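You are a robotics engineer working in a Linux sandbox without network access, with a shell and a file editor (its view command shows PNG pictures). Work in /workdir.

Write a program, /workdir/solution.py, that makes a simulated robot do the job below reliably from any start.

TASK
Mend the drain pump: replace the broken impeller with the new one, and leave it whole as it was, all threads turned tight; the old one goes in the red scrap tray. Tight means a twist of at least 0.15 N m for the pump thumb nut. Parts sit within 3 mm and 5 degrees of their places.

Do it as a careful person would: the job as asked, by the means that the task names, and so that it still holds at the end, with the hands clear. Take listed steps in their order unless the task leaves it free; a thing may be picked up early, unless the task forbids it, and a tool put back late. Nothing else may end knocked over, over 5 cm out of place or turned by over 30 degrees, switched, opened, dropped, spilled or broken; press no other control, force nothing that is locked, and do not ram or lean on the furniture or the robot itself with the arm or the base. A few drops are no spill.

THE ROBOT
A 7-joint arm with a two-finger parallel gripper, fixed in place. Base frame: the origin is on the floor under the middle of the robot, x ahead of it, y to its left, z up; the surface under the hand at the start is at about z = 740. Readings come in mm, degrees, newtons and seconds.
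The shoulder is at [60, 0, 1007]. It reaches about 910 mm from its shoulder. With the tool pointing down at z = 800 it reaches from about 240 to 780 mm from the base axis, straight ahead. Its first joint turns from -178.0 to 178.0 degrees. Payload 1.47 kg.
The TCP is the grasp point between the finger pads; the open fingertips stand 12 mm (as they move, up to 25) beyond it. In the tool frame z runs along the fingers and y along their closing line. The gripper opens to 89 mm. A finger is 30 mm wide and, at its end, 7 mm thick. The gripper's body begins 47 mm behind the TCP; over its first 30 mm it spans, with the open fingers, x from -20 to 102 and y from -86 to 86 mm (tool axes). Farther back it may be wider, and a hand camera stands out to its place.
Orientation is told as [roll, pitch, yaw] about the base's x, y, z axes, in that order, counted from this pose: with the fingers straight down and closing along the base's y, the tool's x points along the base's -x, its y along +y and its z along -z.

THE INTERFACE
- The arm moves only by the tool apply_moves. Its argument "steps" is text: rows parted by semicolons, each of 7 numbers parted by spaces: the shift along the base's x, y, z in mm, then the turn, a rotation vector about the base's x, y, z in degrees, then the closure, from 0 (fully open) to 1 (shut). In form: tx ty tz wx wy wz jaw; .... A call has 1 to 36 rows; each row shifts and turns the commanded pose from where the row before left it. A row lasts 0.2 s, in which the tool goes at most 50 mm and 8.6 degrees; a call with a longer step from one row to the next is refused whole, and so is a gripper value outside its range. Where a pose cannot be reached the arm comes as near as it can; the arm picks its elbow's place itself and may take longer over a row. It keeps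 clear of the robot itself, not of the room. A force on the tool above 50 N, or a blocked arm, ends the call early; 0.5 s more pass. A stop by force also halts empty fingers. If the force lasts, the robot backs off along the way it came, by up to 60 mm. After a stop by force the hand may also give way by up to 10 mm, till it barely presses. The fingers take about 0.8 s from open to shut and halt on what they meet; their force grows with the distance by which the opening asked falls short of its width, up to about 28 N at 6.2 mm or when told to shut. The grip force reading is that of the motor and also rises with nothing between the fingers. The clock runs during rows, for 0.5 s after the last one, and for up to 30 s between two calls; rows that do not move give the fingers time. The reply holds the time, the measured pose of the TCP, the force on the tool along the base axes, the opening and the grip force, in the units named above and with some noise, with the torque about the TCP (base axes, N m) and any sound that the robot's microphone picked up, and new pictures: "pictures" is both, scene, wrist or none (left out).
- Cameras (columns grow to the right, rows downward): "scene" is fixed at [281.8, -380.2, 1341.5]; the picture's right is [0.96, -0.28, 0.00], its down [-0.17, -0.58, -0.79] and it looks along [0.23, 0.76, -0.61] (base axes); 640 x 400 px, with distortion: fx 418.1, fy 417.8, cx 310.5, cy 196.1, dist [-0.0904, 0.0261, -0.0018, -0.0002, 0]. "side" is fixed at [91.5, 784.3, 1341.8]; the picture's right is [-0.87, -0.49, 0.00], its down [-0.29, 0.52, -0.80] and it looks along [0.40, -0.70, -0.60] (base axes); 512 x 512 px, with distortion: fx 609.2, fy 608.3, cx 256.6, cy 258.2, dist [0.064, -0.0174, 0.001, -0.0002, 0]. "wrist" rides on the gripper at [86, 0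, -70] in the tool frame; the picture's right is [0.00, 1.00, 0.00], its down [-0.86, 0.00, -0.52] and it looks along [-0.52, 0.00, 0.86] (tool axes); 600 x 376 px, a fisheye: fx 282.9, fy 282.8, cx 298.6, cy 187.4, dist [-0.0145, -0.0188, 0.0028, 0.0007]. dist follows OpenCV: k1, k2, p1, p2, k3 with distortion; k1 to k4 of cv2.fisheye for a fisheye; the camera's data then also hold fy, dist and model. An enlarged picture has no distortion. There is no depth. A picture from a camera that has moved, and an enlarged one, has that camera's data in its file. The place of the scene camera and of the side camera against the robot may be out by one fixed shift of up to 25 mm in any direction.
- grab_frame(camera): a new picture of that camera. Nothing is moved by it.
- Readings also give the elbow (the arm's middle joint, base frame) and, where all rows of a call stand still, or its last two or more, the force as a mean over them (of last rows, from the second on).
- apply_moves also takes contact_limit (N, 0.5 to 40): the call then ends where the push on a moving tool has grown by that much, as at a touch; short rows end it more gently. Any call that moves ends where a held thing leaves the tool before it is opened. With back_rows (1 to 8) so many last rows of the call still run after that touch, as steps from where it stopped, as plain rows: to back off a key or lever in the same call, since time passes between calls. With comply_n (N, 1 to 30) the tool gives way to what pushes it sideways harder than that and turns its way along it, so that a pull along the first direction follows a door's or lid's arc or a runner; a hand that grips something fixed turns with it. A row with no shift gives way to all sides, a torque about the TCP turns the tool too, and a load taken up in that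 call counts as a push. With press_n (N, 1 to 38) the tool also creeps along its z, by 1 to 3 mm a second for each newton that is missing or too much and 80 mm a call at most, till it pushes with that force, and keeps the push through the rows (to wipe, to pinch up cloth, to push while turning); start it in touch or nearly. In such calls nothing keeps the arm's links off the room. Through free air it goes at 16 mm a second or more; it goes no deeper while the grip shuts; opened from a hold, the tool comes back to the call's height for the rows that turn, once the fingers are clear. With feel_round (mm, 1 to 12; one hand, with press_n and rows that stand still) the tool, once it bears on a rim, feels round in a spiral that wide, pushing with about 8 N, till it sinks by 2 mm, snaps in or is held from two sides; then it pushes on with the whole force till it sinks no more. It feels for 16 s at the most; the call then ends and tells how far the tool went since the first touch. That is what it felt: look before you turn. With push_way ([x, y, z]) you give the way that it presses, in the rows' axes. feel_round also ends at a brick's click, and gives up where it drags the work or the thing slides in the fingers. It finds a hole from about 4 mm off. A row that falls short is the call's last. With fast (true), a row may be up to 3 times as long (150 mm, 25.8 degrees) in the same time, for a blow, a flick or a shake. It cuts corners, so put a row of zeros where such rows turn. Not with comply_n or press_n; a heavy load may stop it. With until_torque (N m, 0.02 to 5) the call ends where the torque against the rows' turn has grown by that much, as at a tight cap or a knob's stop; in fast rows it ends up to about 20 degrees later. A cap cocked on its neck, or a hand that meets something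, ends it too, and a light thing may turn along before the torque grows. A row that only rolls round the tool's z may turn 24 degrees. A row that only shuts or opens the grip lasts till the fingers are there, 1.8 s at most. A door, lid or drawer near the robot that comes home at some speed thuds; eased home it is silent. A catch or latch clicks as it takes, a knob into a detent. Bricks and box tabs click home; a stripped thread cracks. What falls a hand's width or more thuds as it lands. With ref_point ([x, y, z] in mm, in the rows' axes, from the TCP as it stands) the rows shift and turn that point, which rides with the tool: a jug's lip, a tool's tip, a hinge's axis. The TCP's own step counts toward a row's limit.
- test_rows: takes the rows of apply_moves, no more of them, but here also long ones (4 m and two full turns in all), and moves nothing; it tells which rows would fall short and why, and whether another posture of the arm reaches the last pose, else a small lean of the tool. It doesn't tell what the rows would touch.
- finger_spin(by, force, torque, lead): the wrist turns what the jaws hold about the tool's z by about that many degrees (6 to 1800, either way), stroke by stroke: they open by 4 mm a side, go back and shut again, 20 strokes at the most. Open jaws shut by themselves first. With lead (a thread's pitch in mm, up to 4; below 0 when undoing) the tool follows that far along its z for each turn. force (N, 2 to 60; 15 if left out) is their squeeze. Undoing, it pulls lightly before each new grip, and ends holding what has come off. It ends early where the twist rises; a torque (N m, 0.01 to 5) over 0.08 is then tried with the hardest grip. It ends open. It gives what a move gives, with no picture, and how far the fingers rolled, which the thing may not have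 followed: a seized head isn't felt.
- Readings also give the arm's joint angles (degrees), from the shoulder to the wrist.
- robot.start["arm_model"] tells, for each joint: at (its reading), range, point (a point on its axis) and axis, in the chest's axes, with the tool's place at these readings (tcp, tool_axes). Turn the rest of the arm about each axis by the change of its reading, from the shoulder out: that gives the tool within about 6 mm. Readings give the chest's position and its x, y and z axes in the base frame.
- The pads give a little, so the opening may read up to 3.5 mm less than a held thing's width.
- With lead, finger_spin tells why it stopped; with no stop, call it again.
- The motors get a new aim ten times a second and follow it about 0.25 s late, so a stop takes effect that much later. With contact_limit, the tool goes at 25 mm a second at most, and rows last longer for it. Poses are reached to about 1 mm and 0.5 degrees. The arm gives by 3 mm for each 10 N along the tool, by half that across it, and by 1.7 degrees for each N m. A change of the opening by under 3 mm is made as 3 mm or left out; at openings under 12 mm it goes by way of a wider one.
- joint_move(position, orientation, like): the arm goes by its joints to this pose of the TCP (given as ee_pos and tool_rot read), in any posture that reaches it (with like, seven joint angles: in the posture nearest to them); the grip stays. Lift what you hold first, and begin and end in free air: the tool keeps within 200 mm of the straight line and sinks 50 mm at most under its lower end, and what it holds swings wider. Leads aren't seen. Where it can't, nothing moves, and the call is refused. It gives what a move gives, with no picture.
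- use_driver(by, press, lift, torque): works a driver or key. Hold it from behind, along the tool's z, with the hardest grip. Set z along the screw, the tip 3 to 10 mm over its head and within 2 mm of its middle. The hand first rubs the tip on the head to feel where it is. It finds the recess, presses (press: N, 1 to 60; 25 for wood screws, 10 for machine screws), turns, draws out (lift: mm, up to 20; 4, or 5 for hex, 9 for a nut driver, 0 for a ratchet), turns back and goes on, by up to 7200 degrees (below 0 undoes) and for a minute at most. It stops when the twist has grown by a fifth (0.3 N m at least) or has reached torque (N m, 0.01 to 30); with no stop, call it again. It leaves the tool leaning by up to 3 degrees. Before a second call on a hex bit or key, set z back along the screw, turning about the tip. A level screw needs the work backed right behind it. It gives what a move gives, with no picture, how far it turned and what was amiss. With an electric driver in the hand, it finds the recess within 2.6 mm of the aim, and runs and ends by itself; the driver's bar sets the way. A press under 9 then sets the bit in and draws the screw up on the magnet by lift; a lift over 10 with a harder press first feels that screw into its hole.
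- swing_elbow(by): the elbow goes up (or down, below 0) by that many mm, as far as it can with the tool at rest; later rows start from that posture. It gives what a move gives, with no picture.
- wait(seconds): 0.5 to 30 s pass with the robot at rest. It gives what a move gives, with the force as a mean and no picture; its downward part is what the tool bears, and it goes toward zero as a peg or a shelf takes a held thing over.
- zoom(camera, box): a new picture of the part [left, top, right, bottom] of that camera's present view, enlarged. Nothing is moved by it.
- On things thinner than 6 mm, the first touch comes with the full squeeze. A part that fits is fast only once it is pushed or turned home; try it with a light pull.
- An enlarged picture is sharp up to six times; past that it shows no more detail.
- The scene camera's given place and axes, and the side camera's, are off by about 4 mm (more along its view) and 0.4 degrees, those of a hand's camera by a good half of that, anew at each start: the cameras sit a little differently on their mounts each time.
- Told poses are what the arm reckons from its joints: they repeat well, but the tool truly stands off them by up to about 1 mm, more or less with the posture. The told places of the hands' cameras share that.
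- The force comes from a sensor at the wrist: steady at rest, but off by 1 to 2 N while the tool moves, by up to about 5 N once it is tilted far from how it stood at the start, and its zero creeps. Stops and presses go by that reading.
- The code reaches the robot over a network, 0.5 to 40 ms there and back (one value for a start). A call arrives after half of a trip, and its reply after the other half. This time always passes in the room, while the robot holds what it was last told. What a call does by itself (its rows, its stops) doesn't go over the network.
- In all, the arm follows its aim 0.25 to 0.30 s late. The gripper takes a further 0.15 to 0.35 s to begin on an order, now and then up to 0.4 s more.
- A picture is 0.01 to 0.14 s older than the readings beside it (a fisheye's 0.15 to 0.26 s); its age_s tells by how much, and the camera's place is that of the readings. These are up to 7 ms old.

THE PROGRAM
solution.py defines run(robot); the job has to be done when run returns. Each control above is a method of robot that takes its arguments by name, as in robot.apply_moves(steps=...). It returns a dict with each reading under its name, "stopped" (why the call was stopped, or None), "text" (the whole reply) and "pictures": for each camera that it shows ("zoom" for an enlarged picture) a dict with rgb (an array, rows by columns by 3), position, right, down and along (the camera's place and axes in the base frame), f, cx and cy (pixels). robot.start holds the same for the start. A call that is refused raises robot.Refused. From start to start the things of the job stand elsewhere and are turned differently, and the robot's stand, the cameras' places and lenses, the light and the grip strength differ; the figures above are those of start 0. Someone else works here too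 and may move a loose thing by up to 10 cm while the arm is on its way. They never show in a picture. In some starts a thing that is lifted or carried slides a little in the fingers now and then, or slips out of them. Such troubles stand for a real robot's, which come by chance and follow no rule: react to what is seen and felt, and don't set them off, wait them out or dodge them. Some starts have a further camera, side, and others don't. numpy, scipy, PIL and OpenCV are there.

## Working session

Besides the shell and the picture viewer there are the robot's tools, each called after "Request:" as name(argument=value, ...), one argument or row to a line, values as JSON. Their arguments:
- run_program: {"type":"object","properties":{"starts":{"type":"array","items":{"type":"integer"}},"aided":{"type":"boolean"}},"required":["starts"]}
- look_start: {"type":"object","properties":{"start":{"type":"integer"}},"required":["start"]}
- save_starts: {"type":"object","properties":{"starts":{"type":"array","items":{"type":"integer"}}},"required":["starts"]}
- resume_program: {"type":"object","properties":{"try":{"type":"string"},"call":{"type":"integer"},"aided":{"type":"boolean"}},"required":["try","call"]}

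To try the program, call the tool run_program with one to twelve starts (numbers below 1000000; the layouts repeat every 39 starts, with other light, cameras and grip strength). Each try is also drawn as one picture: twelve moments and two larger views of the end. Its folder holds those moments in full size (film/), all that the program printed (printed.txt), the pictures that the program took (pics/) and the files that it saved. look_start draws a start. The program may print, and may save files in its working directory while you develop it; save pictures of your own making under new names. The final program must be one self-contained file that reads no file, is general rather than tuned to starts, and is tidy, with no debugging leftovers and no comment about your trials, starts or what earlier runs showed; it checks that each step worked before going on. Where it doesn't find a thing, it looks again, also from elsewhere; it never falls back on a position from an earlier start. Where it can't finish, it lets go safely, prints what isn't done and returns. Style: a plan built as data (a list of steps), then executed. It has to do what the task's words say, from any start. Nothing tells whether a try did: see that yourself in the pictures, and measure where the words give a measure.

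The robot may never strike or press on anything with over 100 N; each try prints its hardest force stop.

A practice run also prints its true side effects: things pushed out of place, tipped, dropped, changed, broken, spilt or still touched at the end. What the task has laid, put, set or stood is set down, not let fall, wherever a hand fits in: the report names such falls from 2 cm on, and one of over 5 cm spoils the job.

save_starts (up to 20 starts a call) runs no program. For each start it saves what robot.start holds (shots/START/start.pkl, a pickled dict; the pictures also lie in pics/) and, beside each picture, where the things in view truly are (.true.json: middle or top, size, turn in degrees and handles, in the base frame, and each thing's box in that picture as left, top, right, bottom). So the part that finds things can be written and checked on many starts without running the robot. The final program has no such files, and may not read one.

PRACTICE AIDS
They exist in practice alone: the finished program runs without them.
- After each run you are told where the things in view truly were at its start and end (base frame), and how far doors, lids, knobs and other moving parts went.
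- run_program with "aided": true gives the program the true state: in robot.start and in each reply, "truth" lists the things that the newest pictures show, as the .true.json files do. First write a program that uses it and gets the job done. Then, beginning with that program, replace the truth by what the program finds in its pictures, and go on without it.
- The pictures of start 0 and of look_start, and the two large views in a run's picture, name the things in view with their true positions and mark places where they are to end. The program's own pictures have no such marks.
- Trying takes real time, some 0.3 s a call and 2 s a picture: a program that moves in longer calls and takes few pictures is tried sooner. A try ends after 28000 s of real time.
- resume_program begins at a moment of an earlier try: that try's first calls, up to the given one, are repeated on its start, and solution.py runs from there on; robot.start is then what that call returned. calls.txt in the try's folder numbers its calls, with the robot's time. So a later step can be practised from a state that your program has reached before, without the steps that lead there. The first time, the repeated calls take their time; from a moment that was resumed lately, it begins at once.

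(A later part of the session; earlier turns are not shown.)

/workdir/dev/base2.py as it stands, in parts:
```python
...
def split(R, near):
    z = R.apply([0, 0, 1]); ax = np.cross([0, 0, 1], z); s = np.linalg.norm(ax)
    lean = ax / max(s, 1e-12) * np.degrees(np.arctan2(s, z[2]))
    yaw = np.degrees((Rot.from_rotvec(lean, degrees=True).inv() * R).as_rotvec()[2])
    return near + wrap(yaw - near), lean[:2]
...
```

Request:
run_program(
  starts=[39,41,43,45,46,47,48,49,50,51,62,70],
  aided=true,
)

```text
start 39: the program ran to its end; ended at 437 s after 293 calls; force stops 0; side effects: none; picture: runs/024_start39/film.png
truly, at the start (base frame, mm): pump motor middle [523.0, 233.0, 797.0], turned -46.0 degrees; pump housing middle [514.0, 224.0, 818.0], turned -46.0 degrees; pump cover middle [523.0, 233.0, 851.0], turned -46.0 degrees; new impeller middle [449.0, 479.0, 755.0], turned 124.0 degrees; pump thumb nut middle [488.0, 269.0, 850.0], turned -46.0 degrees; pump thumb nut middle [558.0, 197.0, 850.0], turned -46.0 degrees; red scrap tray top [466.0, 45.0, 744.0], turned -84.0 degrees; parts tray middle [435.0, 483.0, 747.0], turned -86.0 degrees
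truly, at the end (base frame, mm): pump motor middle [524.0, 233.0, 797.0], turned -46.0 degrees; pump housing middle [515.0, 225.0, 818.0], turned -46.0 degrees; pump cover middle [524.0, 234.0, 851.0], turned -46.0 degrees; new impeller middle [449.0, 479.0, 755.0], turned 124.0 degrees; pump thumb nut middle [378.0, 198.0, 750.0], turned 103.0 degrees; pump thumb nut middle [558.0, 198.0, 856.0], turned 117.0 degrees; red scrap tray top [466.0, 45.0, 744.0], turned -84.0 degrees; leaflet middle [737.0, 191.0, 873.0], turned -89.0 degrees; red scrap tray middle [466.0, 45.0, 747.0], turned -84.0 degrees
The second nut slipped out of the fingers.
Stopped: the second nut was not found. Not done: take the second nut off; take the cover off; take the housing off; put the old impeller in the scrap tray; press the new impeller on; put the housing on; put the cover on; put the first nut on; screw the first nut down; put the second nut on; screw the second nut down; tighten the first nut; tighten the second nut.

start 41: the program ran to its end; ended at 914 s after 623 calls; force stops 0; side effects: none; picture: runs/024_start41/film.png
truly, at the start (base frame, mm): pump motor middle [527.0, 365.0, 797.0], turned -139.0 degrees; pump housing middle [519.0, 375.0, 818.0], turned -139.0 degrees; pump cover middle [527.0, 366.0, 851.0], turned -139.0 degrees; new impeller middle [600.0, 654.0, 755.0], turned -34.0 degrees; pump thumb nut middle [565.0, 399.0, 850.0], turned -139.0 degrees; pump thumb nut middle [490.0, 332.0, 850.0], turned -139.0 degrees; red scrap tray top [543.0, 133.0, 744.0], turned -112.0 degrees
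truly, at the end (base frame, mm): pump motor middle [527.0, 366.0, 797.0], turned -139.0 degrees; pump housing middle [518.0, 376.0, 818.0], turned -139.0 degrees; pump cover middle [527.0, 367.0, 851.0], turned -139.0 degrees; new impeller middle [527.0, 366.0, 819.0], turned -139.0 degrees; pump thumb nut middle [564.0, 399.0, 850.0], turned 62.0 degrees; pump thumb nut middle [489.0, 333.0, 850.0], turned -70.0 degrees; broken impeller middle [543.0, 134.0, 755.0], turned -160.0 degrees; red scrap tray top [543.0, 133.0, 744.0], turned -112.0 degrees; red scrap tray middle [543.0, 133.0, 747.0], turned -112.0 degrees; leaflet middle [853.0, 309.0, 873.0], turned -93.0 degrees; parts tray middle [604.0, 639.0, 747.0], turned -92.0 degrees
The pump is mended.

start 43: the program ran to its end; ended at 905 s after 615 calls; force stops 0; side effects: none; picture: runs/024_start43/film.png
truly, at the start (base frame, mm): pump motor middle [479.0, 298.0, 797.0], turned -61.0 degrees; pump housing middle [468.0, 292.0, 818.0], turned -61.0 degrees; pump cover middle [479.0, 298.0, 851.0], turned -61.0 degrees; new impeller middle [448.0, 605.0, 755.0], turned -43.0 degrees; pump thumb nut middle [455.0, 341.0, 850.0], turned -61.0 degrees; pump thumb nut middle [503.0, 254.0, 850.0], turned -61.0 degrees; red scrap tray top [535.0, 90.0, 744.0], turned -86.0 degrees; red scrap tray middle [535.0, 90.0, 747.0], turned -86.0 degrees
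truly, at the end (base frame, mm): pump motor middle [478.0, 296.0, 797.0], turned -61.0 degrees; pump housing middle [468.0, 290.0, 818.0], turned -61.0 degrees; pump cover middle [478.0, 296.0, 851.0], turned -61.0 degrees; new impeller middle [478.0, 296.0, 819.0], turned -61.0 degrees; pump thumb nut middle [454.0, 340.0, 850.0], turned 93.0 degrees; pump thumb nut middle [502.0, 253.0, 850.0], turned -168.0 degrees; broken impeller middle [537.0, 90.0, 755.0], turned -160.0 degrees; red scrap tray top [535.0, 90.0, 744.0], turned -86.0 degrees; red scrap tray middle [535.0, 90.0, 747.0], turned -86.0 degrees; leaflet middle [748.0, 375.0, 873.0], turned -96.0 degrees; parts tray middle [451.0, 581.0, 747.0], turned -65.0 degrees
The pump is mended.

start 45: the program ran to its end; ended at 433 s after 281 calls; force stops 0; side effects: none; picture: runs/024_start45/film.png
truly, at the start (base frame, mm): pump motor middle [577.0, 274.0, 797.0], turned -77.0 degrees; pump housing middle [565.0, 271.0, 818.0], turned -77.0 degrees; pump cover middle [577.0, 274.0, 851.0], turned -77.0 degrees; new impeller middle [678.0, 549.0, 755.0], turned 79.0 degrees; pump thumb nut middle [566.0, 323.0, 850.0], turned -77.0 degrees; pump thumb nut middle [588.0, 225.0, 850.0], turned -77.0 degrees; red scrap tray top [683.0, 72.0, 744.0], turned -63.0 degrees
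truly, at the end (base frame, mm): pump motor middle [577.0, 276.0, 797.0], turned -78.0 degrees; pump housing middle [726.0, -93.0, 756.0], turned -78.0 degrees; pump cover middle [583.0, -102.0, 757.0], turned -78.0 degrees; new impeller middle [678.0, 549.0, 755.0], turned 79.0 degrees; pump thumb nut middle [533.0, 115.0, 750.0], turned -164.0 degrees; pump thumb nut middle [546.0, 30.0, 750.0], turned 99.0 degrees; broken impeller middle [682.0, 73.0, 755.0], turned -180.0 degrees; red scrap tray top [683.0, 72.0, 744.0], turned -63.0 degrees; leaflet middle [928.0, 348.0, 873.0], turned -94.0 degrees; red scrap tray middle [683.0, 72.0, 747.0], turned -63.0 degrees; parts tray middle [642.0, 557.0, 747.0], turned -69.0 degrees
Stopped: the hand did not get to [942. 758. 910.]. Not done: press the new impeller on; put the housing on; put the cover on; put the first nut on; screw the first nut down; put the second nut on; screw the second nut down; tighten the first nut; tighten the second nut.

start 46: the program ran to its end; ended at 951 s after 609 calls; force stops 0; side effects: none; picture: runs/024_start46/film.png
truly, at the start (base frame, mm): pump motor middle [403.0, 213.0, 797.0], turned -82.0 degrees; pump housing middle [391.0, 211.0, 818.0], turned -82.0 degrees; pump cover middle [403.0, 213.0, 851.0], turned -82.0 degrees; new impeller middle [447.0, 496.0, 755.0], turned 160.0 degrees; pump thumb nut middle [396.0, 263.0, 850.0], turned -82.0 degrees; pump thumb nut middle [410.0, 163.0, 850.0], turned -82.0 degrees; red scrap tray top [428.0, 27.0, 744.0], turned -78.0 degrees; leaflet middle [750.0, 281.0, 873.0], turned -88.0 degrees; parts tray middle [460.0, 531.0, 747.0], turned -82.0 degrees; red scrap tray middle [428.0, 27.0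, 747.0], turned -78.0 degrees
truly, at the end (base frame, mm): pump motor middle [402.0, 213.0, 797.0], turned -83.0 degrees; pump housing middle [390.0, 211.0, 818.0], turned -82.0 degrees; pump cover middle [402.0, 213.0, 851.0], turned -83.0 degrees; new impeller middle [402.0, 213.0, 819.0], turned 97.0 degrees; pump thumb nut middle [396.0, 262.0, 850.0], turned -132.0 degrees; pump thumb nut middle [408.0, 163.0, 850.0], turned -99.0 degrees; broken impeller middle [428.0, 28.0, 755.0], turned -180.0 degrees; red scrap tray top [428.0, 27.0, 744.0], turned -78.0 degrees; red scrap tray middle [428.0, 27.0, 747.0], turned -78.0 degrees; leaflet middle [750.0, 281.0, 873.0], turned -88.0 degrees; parts tray middle [460.0, 531.0, 747.0], turned -82.0 degrees
The pump is mended.

start 47: the program ran to its end; ended at 493 s after 321 calls; force stops 0; side effects: none; picture: runs/024_start47/film.png
truly, at the start (base frame, mm): pump motor middle [692.0, 249.0, 797.0], turned -110.0 degrees; pump housing middle [681.0, 253.0, 818.0], turned -110.0 degrees; pump cover middle [692.0, 249.0, 851.0], turned -110.0 degrees; new impeller middle [677.0, 563.0, 755.0], turned -112.0 degrees; pump thumb nut middle [709.0, 296.0, 850.0], turned -110.0 degrees; pump thumb nut middle [675.0, 202.0, 850.0], turned -110.0 degrees; red scrap tray top [658.0, 28.0, 744.0], turned -77.0 degrees
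truly, at the end (base frame, mm): pump motor middle [693.0, 252.0, 797.0], turned -111.0 degrees; pump housing middle [522.0, -134.0, 756.0], turned -111.0 degrees; pump cover middle [498.0, 102.0, 757.0], turned -111.0 degrees; new impeller middle [775.0, 646.0, 752.0], turned 114.0 degrees; pump thumb nut middle [570.0, 306.0, 750.0], turned 158.0 degrees; pump thumb nut middle [545.0, 198.0, 750.0], turned 150.0 degrees; broken impeller middle [658.0, 28.0, 755.0], turned 180.0 degrees; red scrap tray top [658.0, 28.0, 744.0], turned -77.0 degrees; parts tray middle [623.0, 526.0, 747.0], turned -79.0 degrees
The new impeller slipped out of the fingers.
Stopped: the hand did not get to [786. 660. 910.]. Not done: press the new impeller on; put the housing on; put the cover on; put the first nut on; screw the first nut down; put the second nut on; screw the second nut down; tighten the first nut; tighten the second nut.

start 48: the program ran to its end; ended at 388 s after 243 calls; force stops 0; side effects: pump housing is still touched; picture: runs/024_start48/film.png
truly, at the start (base frame, mm): pump motor middle [644.0, 199.0, 797.0], turned -124.0 degrees; pump housing middle [634.0, 206.0, 818.0], turned -124.0 degrees; pump cover middle [644.0, 199.0, 851.0], turned -124.0 degrees; new impeller middle [645.0, 493.0, 755.0], turned 96.0 degrees; pump thumb nut middle [672.0, 240.0, 850.0], turned -124.0 degrees; pump thumb nut middle [616.0, 158.0, 850.0], turned -124.0 degrees; red scrap tray top [555.0, -1.0, 744.0], turned -105.0 degrees; red scrap tray middle [555.0, -1.0, 747.0], turned -105.0 degrees
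truly, at the end (base frame, mm): pump motor middle [644.0, 199.0, 797.0], turned -124.0 degrees; pump housing middle [635.0, 205.0, 850.0], turned -125.0 degrees; pump cover middle [560.0, -210.0, 757.0], turned -94.0 degrees; new impeller middle [645.0, 493.0, 755.0], turned 96.0 degrees; pump thumb nut middle [499.0, 246.0, 750.0], turned -32.0 degrees; pump thumb nut middle [486.0, 163.0, 750.0], turned -31.0 degrees; broken impeller middle [644.0, 199.0, 819.0], turned -124.0 degrees; red scrap tray top [555.0, -1.0, 744.0], turned -105.0 degrees; leaflet middle [899.0, 188.0, 873.0], turned -86.0 degrees; red scrap tray middle [555.0, -1.0, 747.0], turned -105.0 degrees; parts tray middle [617.0, 469.0, 747.0], turned -82.0 degrees
Stopped: there is no room to put the housing down. Not done: take the housing off; put the old impeller in the scrap tray; press the new impeller on; put the housing on; put the cover on; put the first nut on; screw the first nut down; put the second nut on; screw the second nut down; tighten the first nut; tighten the second nut.

start 49: the program ran to its end; ended at 947 s after 624 calls; force stops 0; side effects: none; picture: runs/024_start49/film.png
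truly, at the start (base frame, mm): pump motor middle [635.0, 304.0, 797.0], turned -93.0 degrees; pump housing middle [622.0, 304.0, 818.0], turned -93.0 degrees; pump cover middle [634.0, 304.0, 851.0], turned -93.0 degrees; new impeller middle [607.0, 519.0, 755.0], turned -135.0 degrees; pump thumb nut middle [637.0, 353.0, 850.0], turned -93.0 degrees; pump thumb nut middle [632.0, 254.0, 850.0], turned -93.0 degrees; red scrap tray top [635.0, 78.0, 744.0], turned -111.0 degrees; red scrap tray middle [635.0, 78.0, 747.0], turned -111.0 degrees
truly, at the end (base frame, mm): pump motor middle [638.0, 302.0, 797.0], turned -94.0 degrees; pump housing middle [626.0, 302.0, 818.0], turned -94.0 degrees; pump cover middle [639.0, 302.0, 851.0], turned -94.0 degrees; new impeller middle [638.0, 302.0, 819.0], turned 176.0 degrees; pump thumb nut middle [642.0, 352.0, 850.0], turned 68.0 degrees; pump thumb nut middle [634.0, 252.0, 850.0], turned -138.0 degrees; broken impeller middle [637.0, 79.0, 755.0], turned -180.0 degrees; red scrap tray top [635.0, 78.0, 744.0], turned -111.0 degrees; leaflet middle [882.0, 291.0, 873.0], turned -91.0 degrees; red scrap tray middle [635.0, 78.0, 747.0], turned -111.0 degrees; parts tray middle [643.0, 563.0, 747.0], turned -89.0 degrees
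The pump is mended.

start 50: the program ran to its end; ended at 948 s after 626 calls; force stops 0; side effects: none; picture: runs/024_start50/film.png
truly, at the start (base frame, mm): pump motor middle [577.0, 273.0, 797.0], turned -78.0 degrees; pump housing middle [565.0, 270.0, 818.0], turned -78.0 degrees; pump cover middle [577.0, 273.0, 851.0], turned -78.0 degrees; new impeller middle [586.0, 570.0, 755.0], turned 31.0 degrees; pump thumb nut middle [566.0, 321.0, 850.0], turned -78.0 degrees; pump thumb nut middle [588.0, 224.0, 850.0], turned -78.0 degrees; red scrap tray top [545.0, 74.0, 744.0], turned -85.0 degrees; red scrap tray middle [545.0, 74.0, 747.0], turned -85.0 degrees
truly, at the end (base frame, mm): pump motor middle [574.0, 274.0, 797.0], turned -78.0 degrees; pump housing middle [562.0, 272.0, 818.0], turned -78.0 degrees; pump cover middle [574.0, 274.0, 851.0], turned -78.0 degrees; new impeller middle [574.0, 274.0, 819.0], turned 12.0 degrees; pump thumb nut middle [564.0, 323.0, 850.0], turned -123.0 degrees; pump thumb nut middle [584.0, 225.0, 850.0], turned 87.0 degrees; broken impeller middle [546.0, 75.0, 755.0], turned 180.0 degrees; red scrap tray top [545.0, 74.0, 744.0], turned -85.0 degrees; red scrap tray middle [545.0, 74.0, 747.0], turned -85.0 degrees; leaflet middle [826.0, 366.0, 873.0], turned -96.0 degrees; parts tray middle [513.0, 562.0, 747.0], turned -82.0 degrees
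The pump is mended.

start 51: the program ran to its end; ended at 906 s after 623 calls; force stops 0; side effects: none; picture: runs/024_start51/film.png
truly, at the start (base frame, mm): pump motor middle [584.0, 290.0, 797.0], turned -90.0 degrees; pump housing middle [572.0, 290.0, 818.0], turned -90.0 degrees; pump cover middle [584.0, 290.0, 851.0], turned -90.0 degrees; new impeller middle [557.0, 569.0, 755.0], turned 135.0 degrees; pump thumb nut middle [585.0, 340.0, 850.0], turned -90.0 degrees; pump thumb nut middle [584.0, 240.0, 850.0], turned -90.0 degrees; red scrap tray top [530.0, 89.0, 744.0], turned -91.0 degrees; red scrap tray middle [530.0, 89.0, 747.0], turned -91.0 degrees
truly, at the end (base frame, mm): pump motor middle [582.0, 290.0, 797.0], turned -91.0 degrees; pump housing middle [570.0, 289.0, 818.0], turned -90.0 degrees; pump cover middle [583.0, 289.0, 851.0], turned -91.0 degrees; new impeller middle [582.0, 290.0, 819.0], turned 0.0 degrees; pump thumb nut middle [583.0, 340.0, 850.0], turned -139.0 degrees; pump thumb nut middle [582.0, 240.0, 850.0], turned -48.0 degrees; broken impeller middle [530.0, 89.0, 755.0], turned -160.0 degrees; red scrap tray top [530.0, 89.0, 744.0], turned -91.0 degrees; red scrap tray middle [530.0, 89.0, 747.0], turned -91.0 degrees; leaflet middle [859.0, 251.0, 873.0], turned -84.0 degrees; parts tray middle [565.0, 570.0, 747.0], turned -93.0 degrees
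The pump is mended.

start 62: the program ran to its end; ended at 946 s after 622 calls; force stops 0; side effects: none; picture: runs/024_start62/film.png
truly, at the start (base frame, mm): pump motor middle [555.0, 337.0, 797.0], turned -123.0 degrees; pump housing middle [545.0, 343.0, 818.0], turned -123.0 degrees; pump cover middle [555.0, 337.0, 851.0], turned -123.0 degrees; new impeller middle [602.0, 643.0, 755.0], turned -131.0 degrees; pump thumb nut middle [582.0, 379.0, 850.0], turned -123.0 degrees; pump thumb nut middle [528.0, 295.0, 850.0], turned -123.0 degrees; red scrap tray top [590.0, 129.0, 744.0], turned -64.0 degrees
truly, at the end (base frame, mm): pump motor middle [549.0, 333.0, 797.0], turned -124.0 degrees; pump housing middle [539.0, 340.0, 818.0], turned -124.0 degrees; pump cover middle [550.0, 333.0, 851.0], turned -123.0 degrees; new impeller middle [549.0, 333.0, 819.0], turned -123.0 degrees; pump thumb nut middle [577.0, 374.0, 850.0], turned 54.0 degrees; pump thumb nut middle [522.0, 291.0, 850.0], turned -176.0 degrees; broken impeller middle [589.0, 131.0, 755.0], turned -160.0 degrees; red scrap tray top [590.0, 129.0, 744.0], turned -64.0 degrees; red scrap tray middle [590.0, 129.0, 747.0], turned -64.0 degrees; leaflet middle [849.0, 418.0, 873.0], turned -96.0 degrees; parts tray middle [566.0, 630.0, 747.0], turned -101.0 degrees
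The pump is mended.

start 70: the program ran to its end; ended at 473 s after 309 calls; force stops 0; side effects: impeller is still touched; picture: runs/024_start70/film.png
truly, at the start (base frame, mm): pump motor middle [532.0, 390.0, 797.0], turned -68.0 degrees; pump housing middle [520.0, 385.0, 818.0], turned -68.0 degrees; pump cover middle [532.0, 390.0, 851.0], turned -68.0 degrees; new impeller middle [577.0, 687.0, 755.0], turned 117.0 degrees; pump thumb nut middle [514.0, 436.0, 850.0], turned -68.0 degrees; pump thumb nut middle [551.0, 343.0, 850.0], turned -68.0 degrees; red scrap tray top [582.0, 168.0, 744.0], turned -106.0 degrees
truly, at the end (base frame, mm): pump motor middle [533.0, 390.0, 797.0], turned -69.0 degrees; pump housing middle [691.0, -9.0, 756.0], turned -69.0 degrees; pump cover middle [522.0, -5.0, 757.0], turned -68.0 degrees; new impeller middle [512.0, 310.0, 887.0], turned 102.0 degrees; pump thumb nut middle [474.0, 233.0, 750.0], turned 179.0 degrees; pump thumb nut middle [462.0, 174.0, 750.0], turned -65.0 degrees; broken impeller middle [582.0, 169.0, 755.0], turned -160.0 degrees; red scrap tray top [582.0, 168.0, 744.0], turned -106.0 degrees; red scrap tray middle [582.0, 168.0, 747.0], turned -106.0 degrees; leaflet middle [880.0, 415.0, 873.0], turned -90.0 degrees; parts tray middle [581.0, 688.0, 747.0], turned -107.0 degrees
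Stopped: the hand did not get to [533. 389. 917.]. Not done: press the new impeller on; put the housing on; put the cover on; put the first nut on; screw the first nut down; put the second nut on; screw the second nut down; tighten the first nut; tighten the second nut.
```

```bash
cd /workdir && python3 dev/stats.py 024; cat > dev/tail.py <<'E'
import sys,re
L=open('runs/'+sys.argv[1]+'/log.txt').read().split('\n')
a=int(sys.argv[2]); b=int(sys.argv[3]) if len(sys.argv)>3 else None
for l in L[a:b]:
    l=re.sub(r" T \[.*?\]","",l)
    l=l.replace(', ',' ').replace("{'contact_limit': ","cl").replace("the force on the tool changed by as much","touch")
    l=re.sub(r'-?0\.0(?=[ \]])','0',l)
    print(l[:int(sys.argv[4]) if len(sys.argv)>4 else 200])
E
echo; python3 dev/tail.py 024_start45 -14 -1; echo; python3 dev/tail.py 024_start70 -22 -1
```

```text
024_start39 second:DROP(lift_off z891 L260) SURVEY SURVEY SURVEY
024_start41 pop-8 snap22 T T
024_start43 pop-8 snap27 T T
024_start45 pop-6
024_start46 pop-7 new:feel snap27 t? t? T T
024_start47 pop-6 new:DROP(set_down z916 thud L404) SURVEY
024_start48 
024_start49 pop-10 new:slide[1,1,-3,0,0,1] snap18 first:feel T T
024_start50 pop-8 snap16 first:feel T T
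024_start51 pop-7 snap17 T T
024_start62 pop-8 snap18 first:feel second:feel T T
024_start70 pop-6

    -> set_down True
# put_on ['new impeller']
# pick ['new impeller']
    search n=6 [681.43 552.01 742.49] -7.41 [-0.  0.] score 0.66
    search n=6 [926.5  734.37 739.98] -10.54 [-0.  0.] score 0.47
    search n=6 [938.8  765.66 742.71] 0.3 [-0.  0.] score 0.67
    search n=6 [550.16 196.77 741.29] -31.11 [-0.  0.] score 0.36
    search n=6 [551.64 330.46 741.99] -45.65 [-0.  0.] score 0.23
# look_near ['new impeller']
  t429.6 3x [0 0 104.4 0 0 0] j0.65  -> [681.0 73.4 908.0] [-0.1 0.5 -179.7] F [0.3 0.2 -0.1] op 31.2 j [5 33 3 81 -2 65 7] 
  t431.6 21x [260 684.5 2.0 4.4 -11.4 40] j0.65  -> [742.5 235.9 907.6] [-1.4 3.2 -170.3] F [0.3 0.2 -0.2] op 31.2 j [18 71 5 16 -4 90 10] ['out of reach approached as far as the arm can: row 5 (row 5
  t432.4 16x [199.5 522.1 2.4 2.7 -8.8 30.7] j0.65  -> [742.5 237.7 907.7] [-1.4 3.2 -169.8] F [0.1 0.1 -0.2] op 31.2 j [18 70 5 18 -4 89 10] ['out of reach approached as far as the arm can: row 1 (ro
  t433.1 16x [199.5 520.3 2.3 2.7 -8.8 30.2] j0.65  -> [741.6 239.5 907.5] [-1.4 3.2 -169.8] F [0.2 0.4 0.2] op 31.2 j [18 70 5 18 -4 89 10] ['out of reach approached as far as the arm can: row 1 (row

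  t453.3 1x [0 0 0 0 0 0] j0.65  -> [461.7 89.3 909.8] [-0.1 12.2 -167.5] F [-0.1 0.09 0.43] op 31.3 j [75 33 -85 117 -134 -56 137] 
  t454.2 swing_elbow {'by': 12} -> [461.8 89.3 909.8] [-0.1 12.2 -167.5] F [-0.1 0.1 0.5] op 31.3 j [74 29 -81 116 -139 -53 141] 
  t455.2 swing_elbow {'by': 12} -> [461.8 89.3 909.8] [-0.1 12.2 -167.5] F [0 0.4 0.5] op 31.3 j [72 25 -76 115 -144 -51 146] 
  t456.2 swing_elbow {'by': 12} -> [461.8 89.4 909.8] [-0.1 12.2 -167.5] F [0 0.2 0.3] op 31.3 j [68 20 -68 114 -151 -49 153] 
  t457.3 swing_elbow {'by': 12} -> [461.8 89.4 909.9] [-0.1 12.2 -167.5] F [0.1 0.2 0.2] op 31.3 j [52 14 -47 113 -164 -46 165] 
  t458.2 swing_elbow {'by': 12} -> [461.8 89.4 909.8] [0 12.2 -167.5] F [0.1 0.1 0.1] op 31.3 j [53 14 -47 113 -164 -46 165] 
  t459.5 4x [0.8 0.1 -1.9 0.2 12.4 -27.3] j0.65  -> [463.2 89.5 908.5] [-0.3 0.1 164.9] F [-0.8 0.3 0.7] op 31.3 j [58 36 -67 102 -144 -67 175] 
  t461.1 5x [0 0 -106.3 0 0 0] j0.65  -> [462.6 89.4 801.9] [-0.1 -0.2 164.9] F [-0.15 0.38 -0.56] op 31.3 j [57 49 -66 110 -127 -59 162] 
  PIC v028 zoom mot(533,390,797 y-69 t0) hou(691,-9,756 y-69 t0) cov(522,-5,757 y-68 t0) new(461,90,751 y75 t0) nut(474,233,750 y179 t0) nut(462,174,750 y-65 t0) bro(582,169,755 y-160 t0)
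    search n=6 [462.65  89.47 740.09] -15.01 [-0.  0.] score 0.98
    fit n=6 views=2 [462.45  89.51 739.86] -15.0 score 0.89
  t462.5 2x [-0.4 0 -7.8 0 0 0] j0.65  -> [462.6 89.6 794.2] [-0.1 -0.2 164.9] F [-0.5 0 0.3] op 31.3 j [57 49 -65 110 -126 -58 161] 
  t464.2 6x [0 0 -15.4 0 0 0] j0.65 cl5.0} -> [462.3 89.4 778.6] [0 -0.2 165.0] F [-0.2 0.3 0.5] op 31.3 j [56 50 -64 111 -125 -57 160] 
  t465.6 1x [0 0 0 0 0 0] j1.00  -> [462.2 89.4 778.9] [0.3 0.2 164.9] F [-0.45 0.06 0.78] op 14.8 j [56 50 -64 111 -125 -56 160] 
  t466.8 3x [0 0 0 0 0 0] j1.00  -> [462.2 89.4 778.9] [0.3 0.2 165.0] F [-0.5 -0.13 1.01] op 14.8 j [56 50 -64 111 -125 -56 160] 
    GRIP [ -0.08   0.   -39.04] 180 [-0.3 -0.2] None
# set_on ['new impeller']
  t468.3 4x [0 0 138.1 0 0 0] j1.00  -> [462.4 89.3 917.0] [0.3 0.2 165.0] F [-0.2 0.3 0.1] op 14.8 j [63 43 -78 103 -136 -72 168] 
  t470.9 8x [70.8 299.9 0 -0.3 -0.3 36.5] j1.00  -> [511.9 303.8 915.7] [-0.1 0.6 -168.9] F [-0.4 0.3 0.3] op 14.8 j [56 69 -79 51 -113 -95 175] ['out of reach approached as far as the arm can: row 6 
  t471.9 3x [21.3 85.6 1.0 -0.5 0.3 10.4] j1.00  -> [512.0 307.2 914.8] [-0.1 0.6 -168.2] F [-0.3 0.2 0.2] op 14.8 j [56 70 -79 49 -112 -95 176] ['out of reach approached as far as the arm can: row 1 
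  t472.6 3x [21.2 82.2 1.9 -0.5 0.3 9.7] j1.00  -> [512.2 310 914.7] [-0.3 1.1 -167.7] F [-0.2 0.4 0.2] op 14.8 j [56 69 -79 49 -112 -94 175] ['out of reach approached as far as the arm can: row 1 (ro
```

```bash
cd /workdir && wc -l src/*.py && cat src/a_head.py src/e_arm.py
```

```text
   88 src/a_head.py
   96 src/b_solids.py
   66 src/c_parts.py
  173 src/d_vision.py
  229 src/e_arm.py
  124 src/f_bench.py
  553 src/g_job.py
 1329 total
"""Replace the drain pump's impeller.

The hand camera finds every part by fitting the edges of a simple solid model to its pictures.
Lengths are in mm, angles in degrees, forces in N and twists in N m.
"""
from copy import copy
from dataclasses import dataclass, field

import cv2
import numpy as np
from scipy import ndimage
from scipy.spatial.transform import Rotation

TABLE_Z = 740.0


class Trouble(Exception):
    """A step could not be done."""


class Dropped(Exception):
    """The held part has left the fingers."""


# ---------------------------------------------------------------- geometry

def wrap(angle, period=360.0):
    return (angle + period / 2) % period - period / 2


def heading(angle):
    return np.array([np.cos(np.radians(angle)), np.sin(np.radians(angle)), 0.0])


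def bearing(vector):
    return float(np.degrees(np.arctan2(vector[1], vector[0])))


def length(vector):
    return float(np.linalg.norm(vector))


def turn(vector):
    return Rotation.from_rotvec(vector, degrees=True).as_matrix()


def frame(position=(0, 0, 0), yaw=0.0, lean=(0, 0)):
    """A pose as a matrix: turned by yaw about z, then leant about a level axis."""
    pose = np.eye(4)
    pose[:3, :3] = turn([lean[0], lean[1], 0]) @ turn([0, 0, yaw])
    pose[:3, 3] = position
    return pose


def yaw_and_lean(pose):
    up = pose[:3, 2]
    axis = np.array([-up[1], up[0], 0.0])
    lean = axis / max(length(axis), 1e-12) * np.degrees(np.arctan2(length(axis), up[2]))
    return bearing((turn(-lean) @ pose[:3, :3])[:, 0]), lean[:2]


def yaw_of(pose):
    return yaw_and_lean(pose)[0]


def tilt_of(pose):
    return length(yaw_and_lean(pose)[1])


def nudged(pose, change):
    """The pose shifted along and turned about its own axes."""
    step = np.eye(4)
    step[:3, :3], step[:3, 3] = turn(change[3:]), change[:3]
    return pose @ step


def raised(pose, by):
    return frame((0, 0, by)) @ pose


def moved(pose, points):
    return np.asarray(points, float) @ pose[:3, :3].T + pose[:3, 3]


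def inverse(pose):
    return np.linalg.inv(pose)


# ---------------------------------------------------------------- the arm

SHOULDER = np.array([60.0, 0.0, 1007.0])
WRIST_REACH = 646.0
FULL_OPENING = 89.0


def outward(position):
    return bearing(np.asarray(position) - SHOULDER)


def easy_yaw(position):
    """The hand's yaw at which the last joint is in the middle of its range: the camera points away from the robot."""
    return outward(position) - 180


def wrist_turn(hand):
    return wrap(yaw_of(hand) - easy_yaw(hand[:3, 3]))


def lean_out(position, angle):
    """The lean that points the fingers away from the robot."""
    return angle * heading(outward(position) - 90)[:2]


def spare_reach(hand):
    """How much farther the arm could stretch at this pose of the hand."""
    up = hand[:3, 2]
    away = hand[:3, 3] + 247 * up - SHOULDER
    across = away - up * (away @ up)
    return WRIST_REACH - length(away - 76 * across / length(across))


def reachable(hand):
    """The same pose, leant outward about the TCP as far as it takes to reach it."""
    leant = hand.copy()
    for angle in np.arange(0, 50, 0.25):
        leant[:3, :3] = frame(lean=lean_out(hand[:3, 3], angle))[:3, :3] @ hand[:3, :3]
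        if spare_reach(leant) >= 0:
            return leant
    return hand


def between(start, goal, share):
    """The pose that lies a share of the way from one pose to another close by."""
    pose = frame(start[:3, 3] + share * (goal - start)[:3, 3])
    pose[:3, :3] = turn(share * turn_from(start, goal)) @ start[:3, :3]
    return pose


def turn_from(start, goal):
    return Rotation.from_matrix(goal[:3, :3] @ start[:3, :3].T).as_rotvec(degrees=True)


def gap(one, other):
    """How far two poses are apart, a degree counting as a mm."""
    return length([*(one - other)[:3, 3], *turn_from(one, other)])


class Arm:
    """Moves the hand. aim is the commanded pose, which the measured one follows to about half a mm."""

    def __init__(self, robot):
        self.robot, self.reply = robot, robot.start
        self.aim, self.jaw = self.hand, float(np.clip(1 - self.opening / FULL_OPENING, 0, 1))
        self.width_held, self.sounds = None, ''
        self.mount = np.zeros(6)
        self.lens = robot.grab_frame(camera='wrist')['pictures']['wrist']
        self.camera_in_hand = inverse(self.hand) @ View(self.lens, self.mount).told

    @property
    def hand(self):
        pose = frame(self.reply['ee_pos'])
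        pose[:3, :3] = Rotation.from_euler('xyz', self.reply['tool_rot'], degrees=True).as_matrix()
        return pose

    @property
    def position(self):
        return np.array(self.reply['ee_pos'], float)

    @property
    def force(self):
        return np.array(self.reply.get('mean force', self.reply['contact_force']), float)

    @property
    def opening(self):
        return self.reply['opening']

    def note(self, reply):
        """Take in a reply. Returns why its call was stopped, if it was."""
        self.reply = reply
        self.sounds += ' '.join(line for line in reply['text'].splitlines() if line.startswith('heard'))
        return reply['stopped'] or ''

    def follow(self, poses, rest=0, **stops):
        """Run through the poses, a row each, then rest for some rows. Returns why it was stopped, if it was."""
        poses = [*poses, *(poses[-1:] or [self.aim]) * rest]
        for first in range(0, len(poses), 36):
            path = [self.aim, *poses[first:first + 36]]
            rows = [(*(after - before)[:3, 3], *turn_from(before, after), self.jaw) for before, after in zip(path, path[1:])]
            text = '; '.join(' '.join(f'{value:.4f}' for value in row) for row in rows)
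            stopped = self.note(self.robot.apply_moves(steps=text, **stops))
            self.track(path, stopped)
            if self.width_held and (self.opening < self.width_held - 4 or 'left the tool' in stopped):
                self.width_held = None
                raise Dropped('the held part left the fingers')
            if stopped:
                return stopped
        return None

    def track(self, path, stopped):
        """Work out where a call has left the commanded pose; in free air the measured pose corrects it."""
        hand, self.aim = self.hand, path[-1]
        if 'on the row' in stopped:
            passed = [between(*ends, share) for ends in zip(path, path[1:]) for share in np.linspace(0, 1, 9)]
            self.aim = min(passed, key=lambda pose: gap(pose, hand))
        elif stopped or (gap(self.aim, hand) > 4 and length(self.force) < 3):
            self.aim = hand
        elif gap(path[0], path[-1]) > 2 and gap(path[-2], path[-1]) < 5 and length(self.force) < 1.5:
            self.aim = between(self.aim, hand, 0.25)

    def path_to(self, goal, stride):
        """Poses up to the goal, turning the hand the way that keeps the last joint within its range."""
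        start, (yaw, lean), (_, goal_lean) = self.aim[:3, 3], yaw_and_lean(self.aim), yaw_and_lean(goal)
        wound = easy_yaw(start) - self.reply['joint angles'][6]
        yaw, goal_yaw = wound + wrap(yaw - wound), easy_yaw(goal[:3, 3]) + wrist_turn(goal)
        shift, spin, tip = goal[:3, 3] - start, goal_yaw - yaw, goal_lean - lean
        count = int(max(length(shift) / stride, np.hypot(spin, length(tip)) / 8)) + 1
        return [frame(start + share * shift, yaw + share * spin, lean + share * tip)
                for share in np.linspace(0, 1, count + 1)[1:]]

    def go(self, goal, stride=40.0, rest=1):
        """Move through free air."""
        goal = reachable(goal)
        for _ in range(3):
            stopped = self.follow(self.path_to(goal, stride), rest)
            if gap(self.hand, goal) < 5:
                return
            if stopped and length(self.force) > 10:
                break
        raise Trouble(f'the hand did not get to {np.round(goal[:3, 3])}')

    def feel_to(self, goal, limit=4.0, stride=2.0):
        """Move slowly, stopping at a touch. Returns how far short of the goal the hand stays."""
        goal = reachable(goal)
        self.follow(self.path_to(goal, stride), contact_limit=limit)
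        return length(self.position - goal[:3, 3])

    def shift(self, by, stride=10.0, rest=0, **stops):
        shares = np.linspace(0, 1, int(length(by) / stride) + 2)[1:]
        return self.follow([frame(share * np.asarray(by)) @ self.aim for share in shares], rest, **stops)

    def roll(self, by, rise=0.0, stride=23.0, rest=0, **stops):
        """Turn about the tool's axis, anticlockwise as seen from above."""
        shares = np.linspace(0, 1, int(abs(by) / stride) + 2)[1:]
        return self.follow([raised(self.aim @ frame(yaw=share * by), share * rise) for share in shares], rest, **stops)

    def feel_round(self):
        """Press the held part down lightly and circle with it till it sinks onto its studs."""
        self.follow([], rest=10, press_n=6, feel_round=3)
        self.aim = self.hand

    def holds_twist(self, twist):
        """Whether what is between the fingers withstands this twist, clockwise. Ends open."""
        stopped = self.note(self.robot.finger_spin(by=60, force=28, torque=twist, lead=THREAD_PITCH))
        self.aim, self.jaw, self.width_held = self.hand, 1 - self.opening / FULL_OPENING, None
        return 'torque asked' in stopped

    def pause(self):
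        self.follow([], rest=3)

    def rise_to(self, height):
        if self.position[2] < height - 2:
            self.go(raised(self.aim, height - self.aim[2, 3]), rest=0)

    def bear(self, way, force, done):
        """Pull (way 1) or push (way -1) straight, harder and harder up to the force, till done() holds.

        The arm bends under the load, so each step also takes out the side force. Ends unloaded."""
        finished = False
        for _ in range(60):
            stopped = self.shift([*np.clip(0.2 * self.force[:2], -1.5, 1.5), 1.5 * way])
            finished = done()
            if stopped or finished or abs(self.force[2]) > force:
                break
        if abs(self.force[2]) > 3:
            self.shift((self.hand - self.aim)[:3, 3], stride=4.0)
        return finished

    def raise_elbow(self):
        """Turning the hand lets the elbow sink to one side; bring it back up."""
        for _ in range(12):
            height = self.reply['elbow'][2]
            if abs(self.reply['joint angles'][2]) < 30:
                return
            self.note(self.robot.swing_elbow(by=12))
            if self.reply['elbow'][2] < height + 3:
                return

    def open_to(self, opening):
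        self.jaw, self.width_held = float(np.clip(1 - opening / FULL_OPENING, 0, 1)), None
        self.follow([], rest=1)

    def grip(self, width):
        """Shut the fingers. Returns whether they hold something of that width."""
        self.jaw = 1.0
        self.follow([], rest=1)
        self.pause()
        self.width_held = width if -3.5 < self.opening - width < 2 else None
        return self.width_held is not None

    def screens(self):
        return placed([*fingers(self.opening), CAMERA_BRACKET], self.hand)

    def look(self):
        return View(self.robot.grab_frame(camera='wrist')['pictures']['wrist'], self.mount, self.screens())

    def look_at(self, points):
        """An enlarged picture of the part of the view that holds the points."""
        whole = View(self.lens, self.mount)
        whole.told = self.hand @ self.camera_in_hand
        pixels, size = whole.project(points), self.lens['rgb'].shape[1::-1]
        low, high = pixels.min(0) - 6, pixels.max(0) + 6
        low = np.clip(low, 0, np.subtract(size, 40))
        high = np.clip(high, low + 40, size)
        reply = self.robot.zoom(camera='wrist', box=[int(v) for v in (*low, *high)])
        return View(reply['pictures']['zoom'], self.mount, self.screens())
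```

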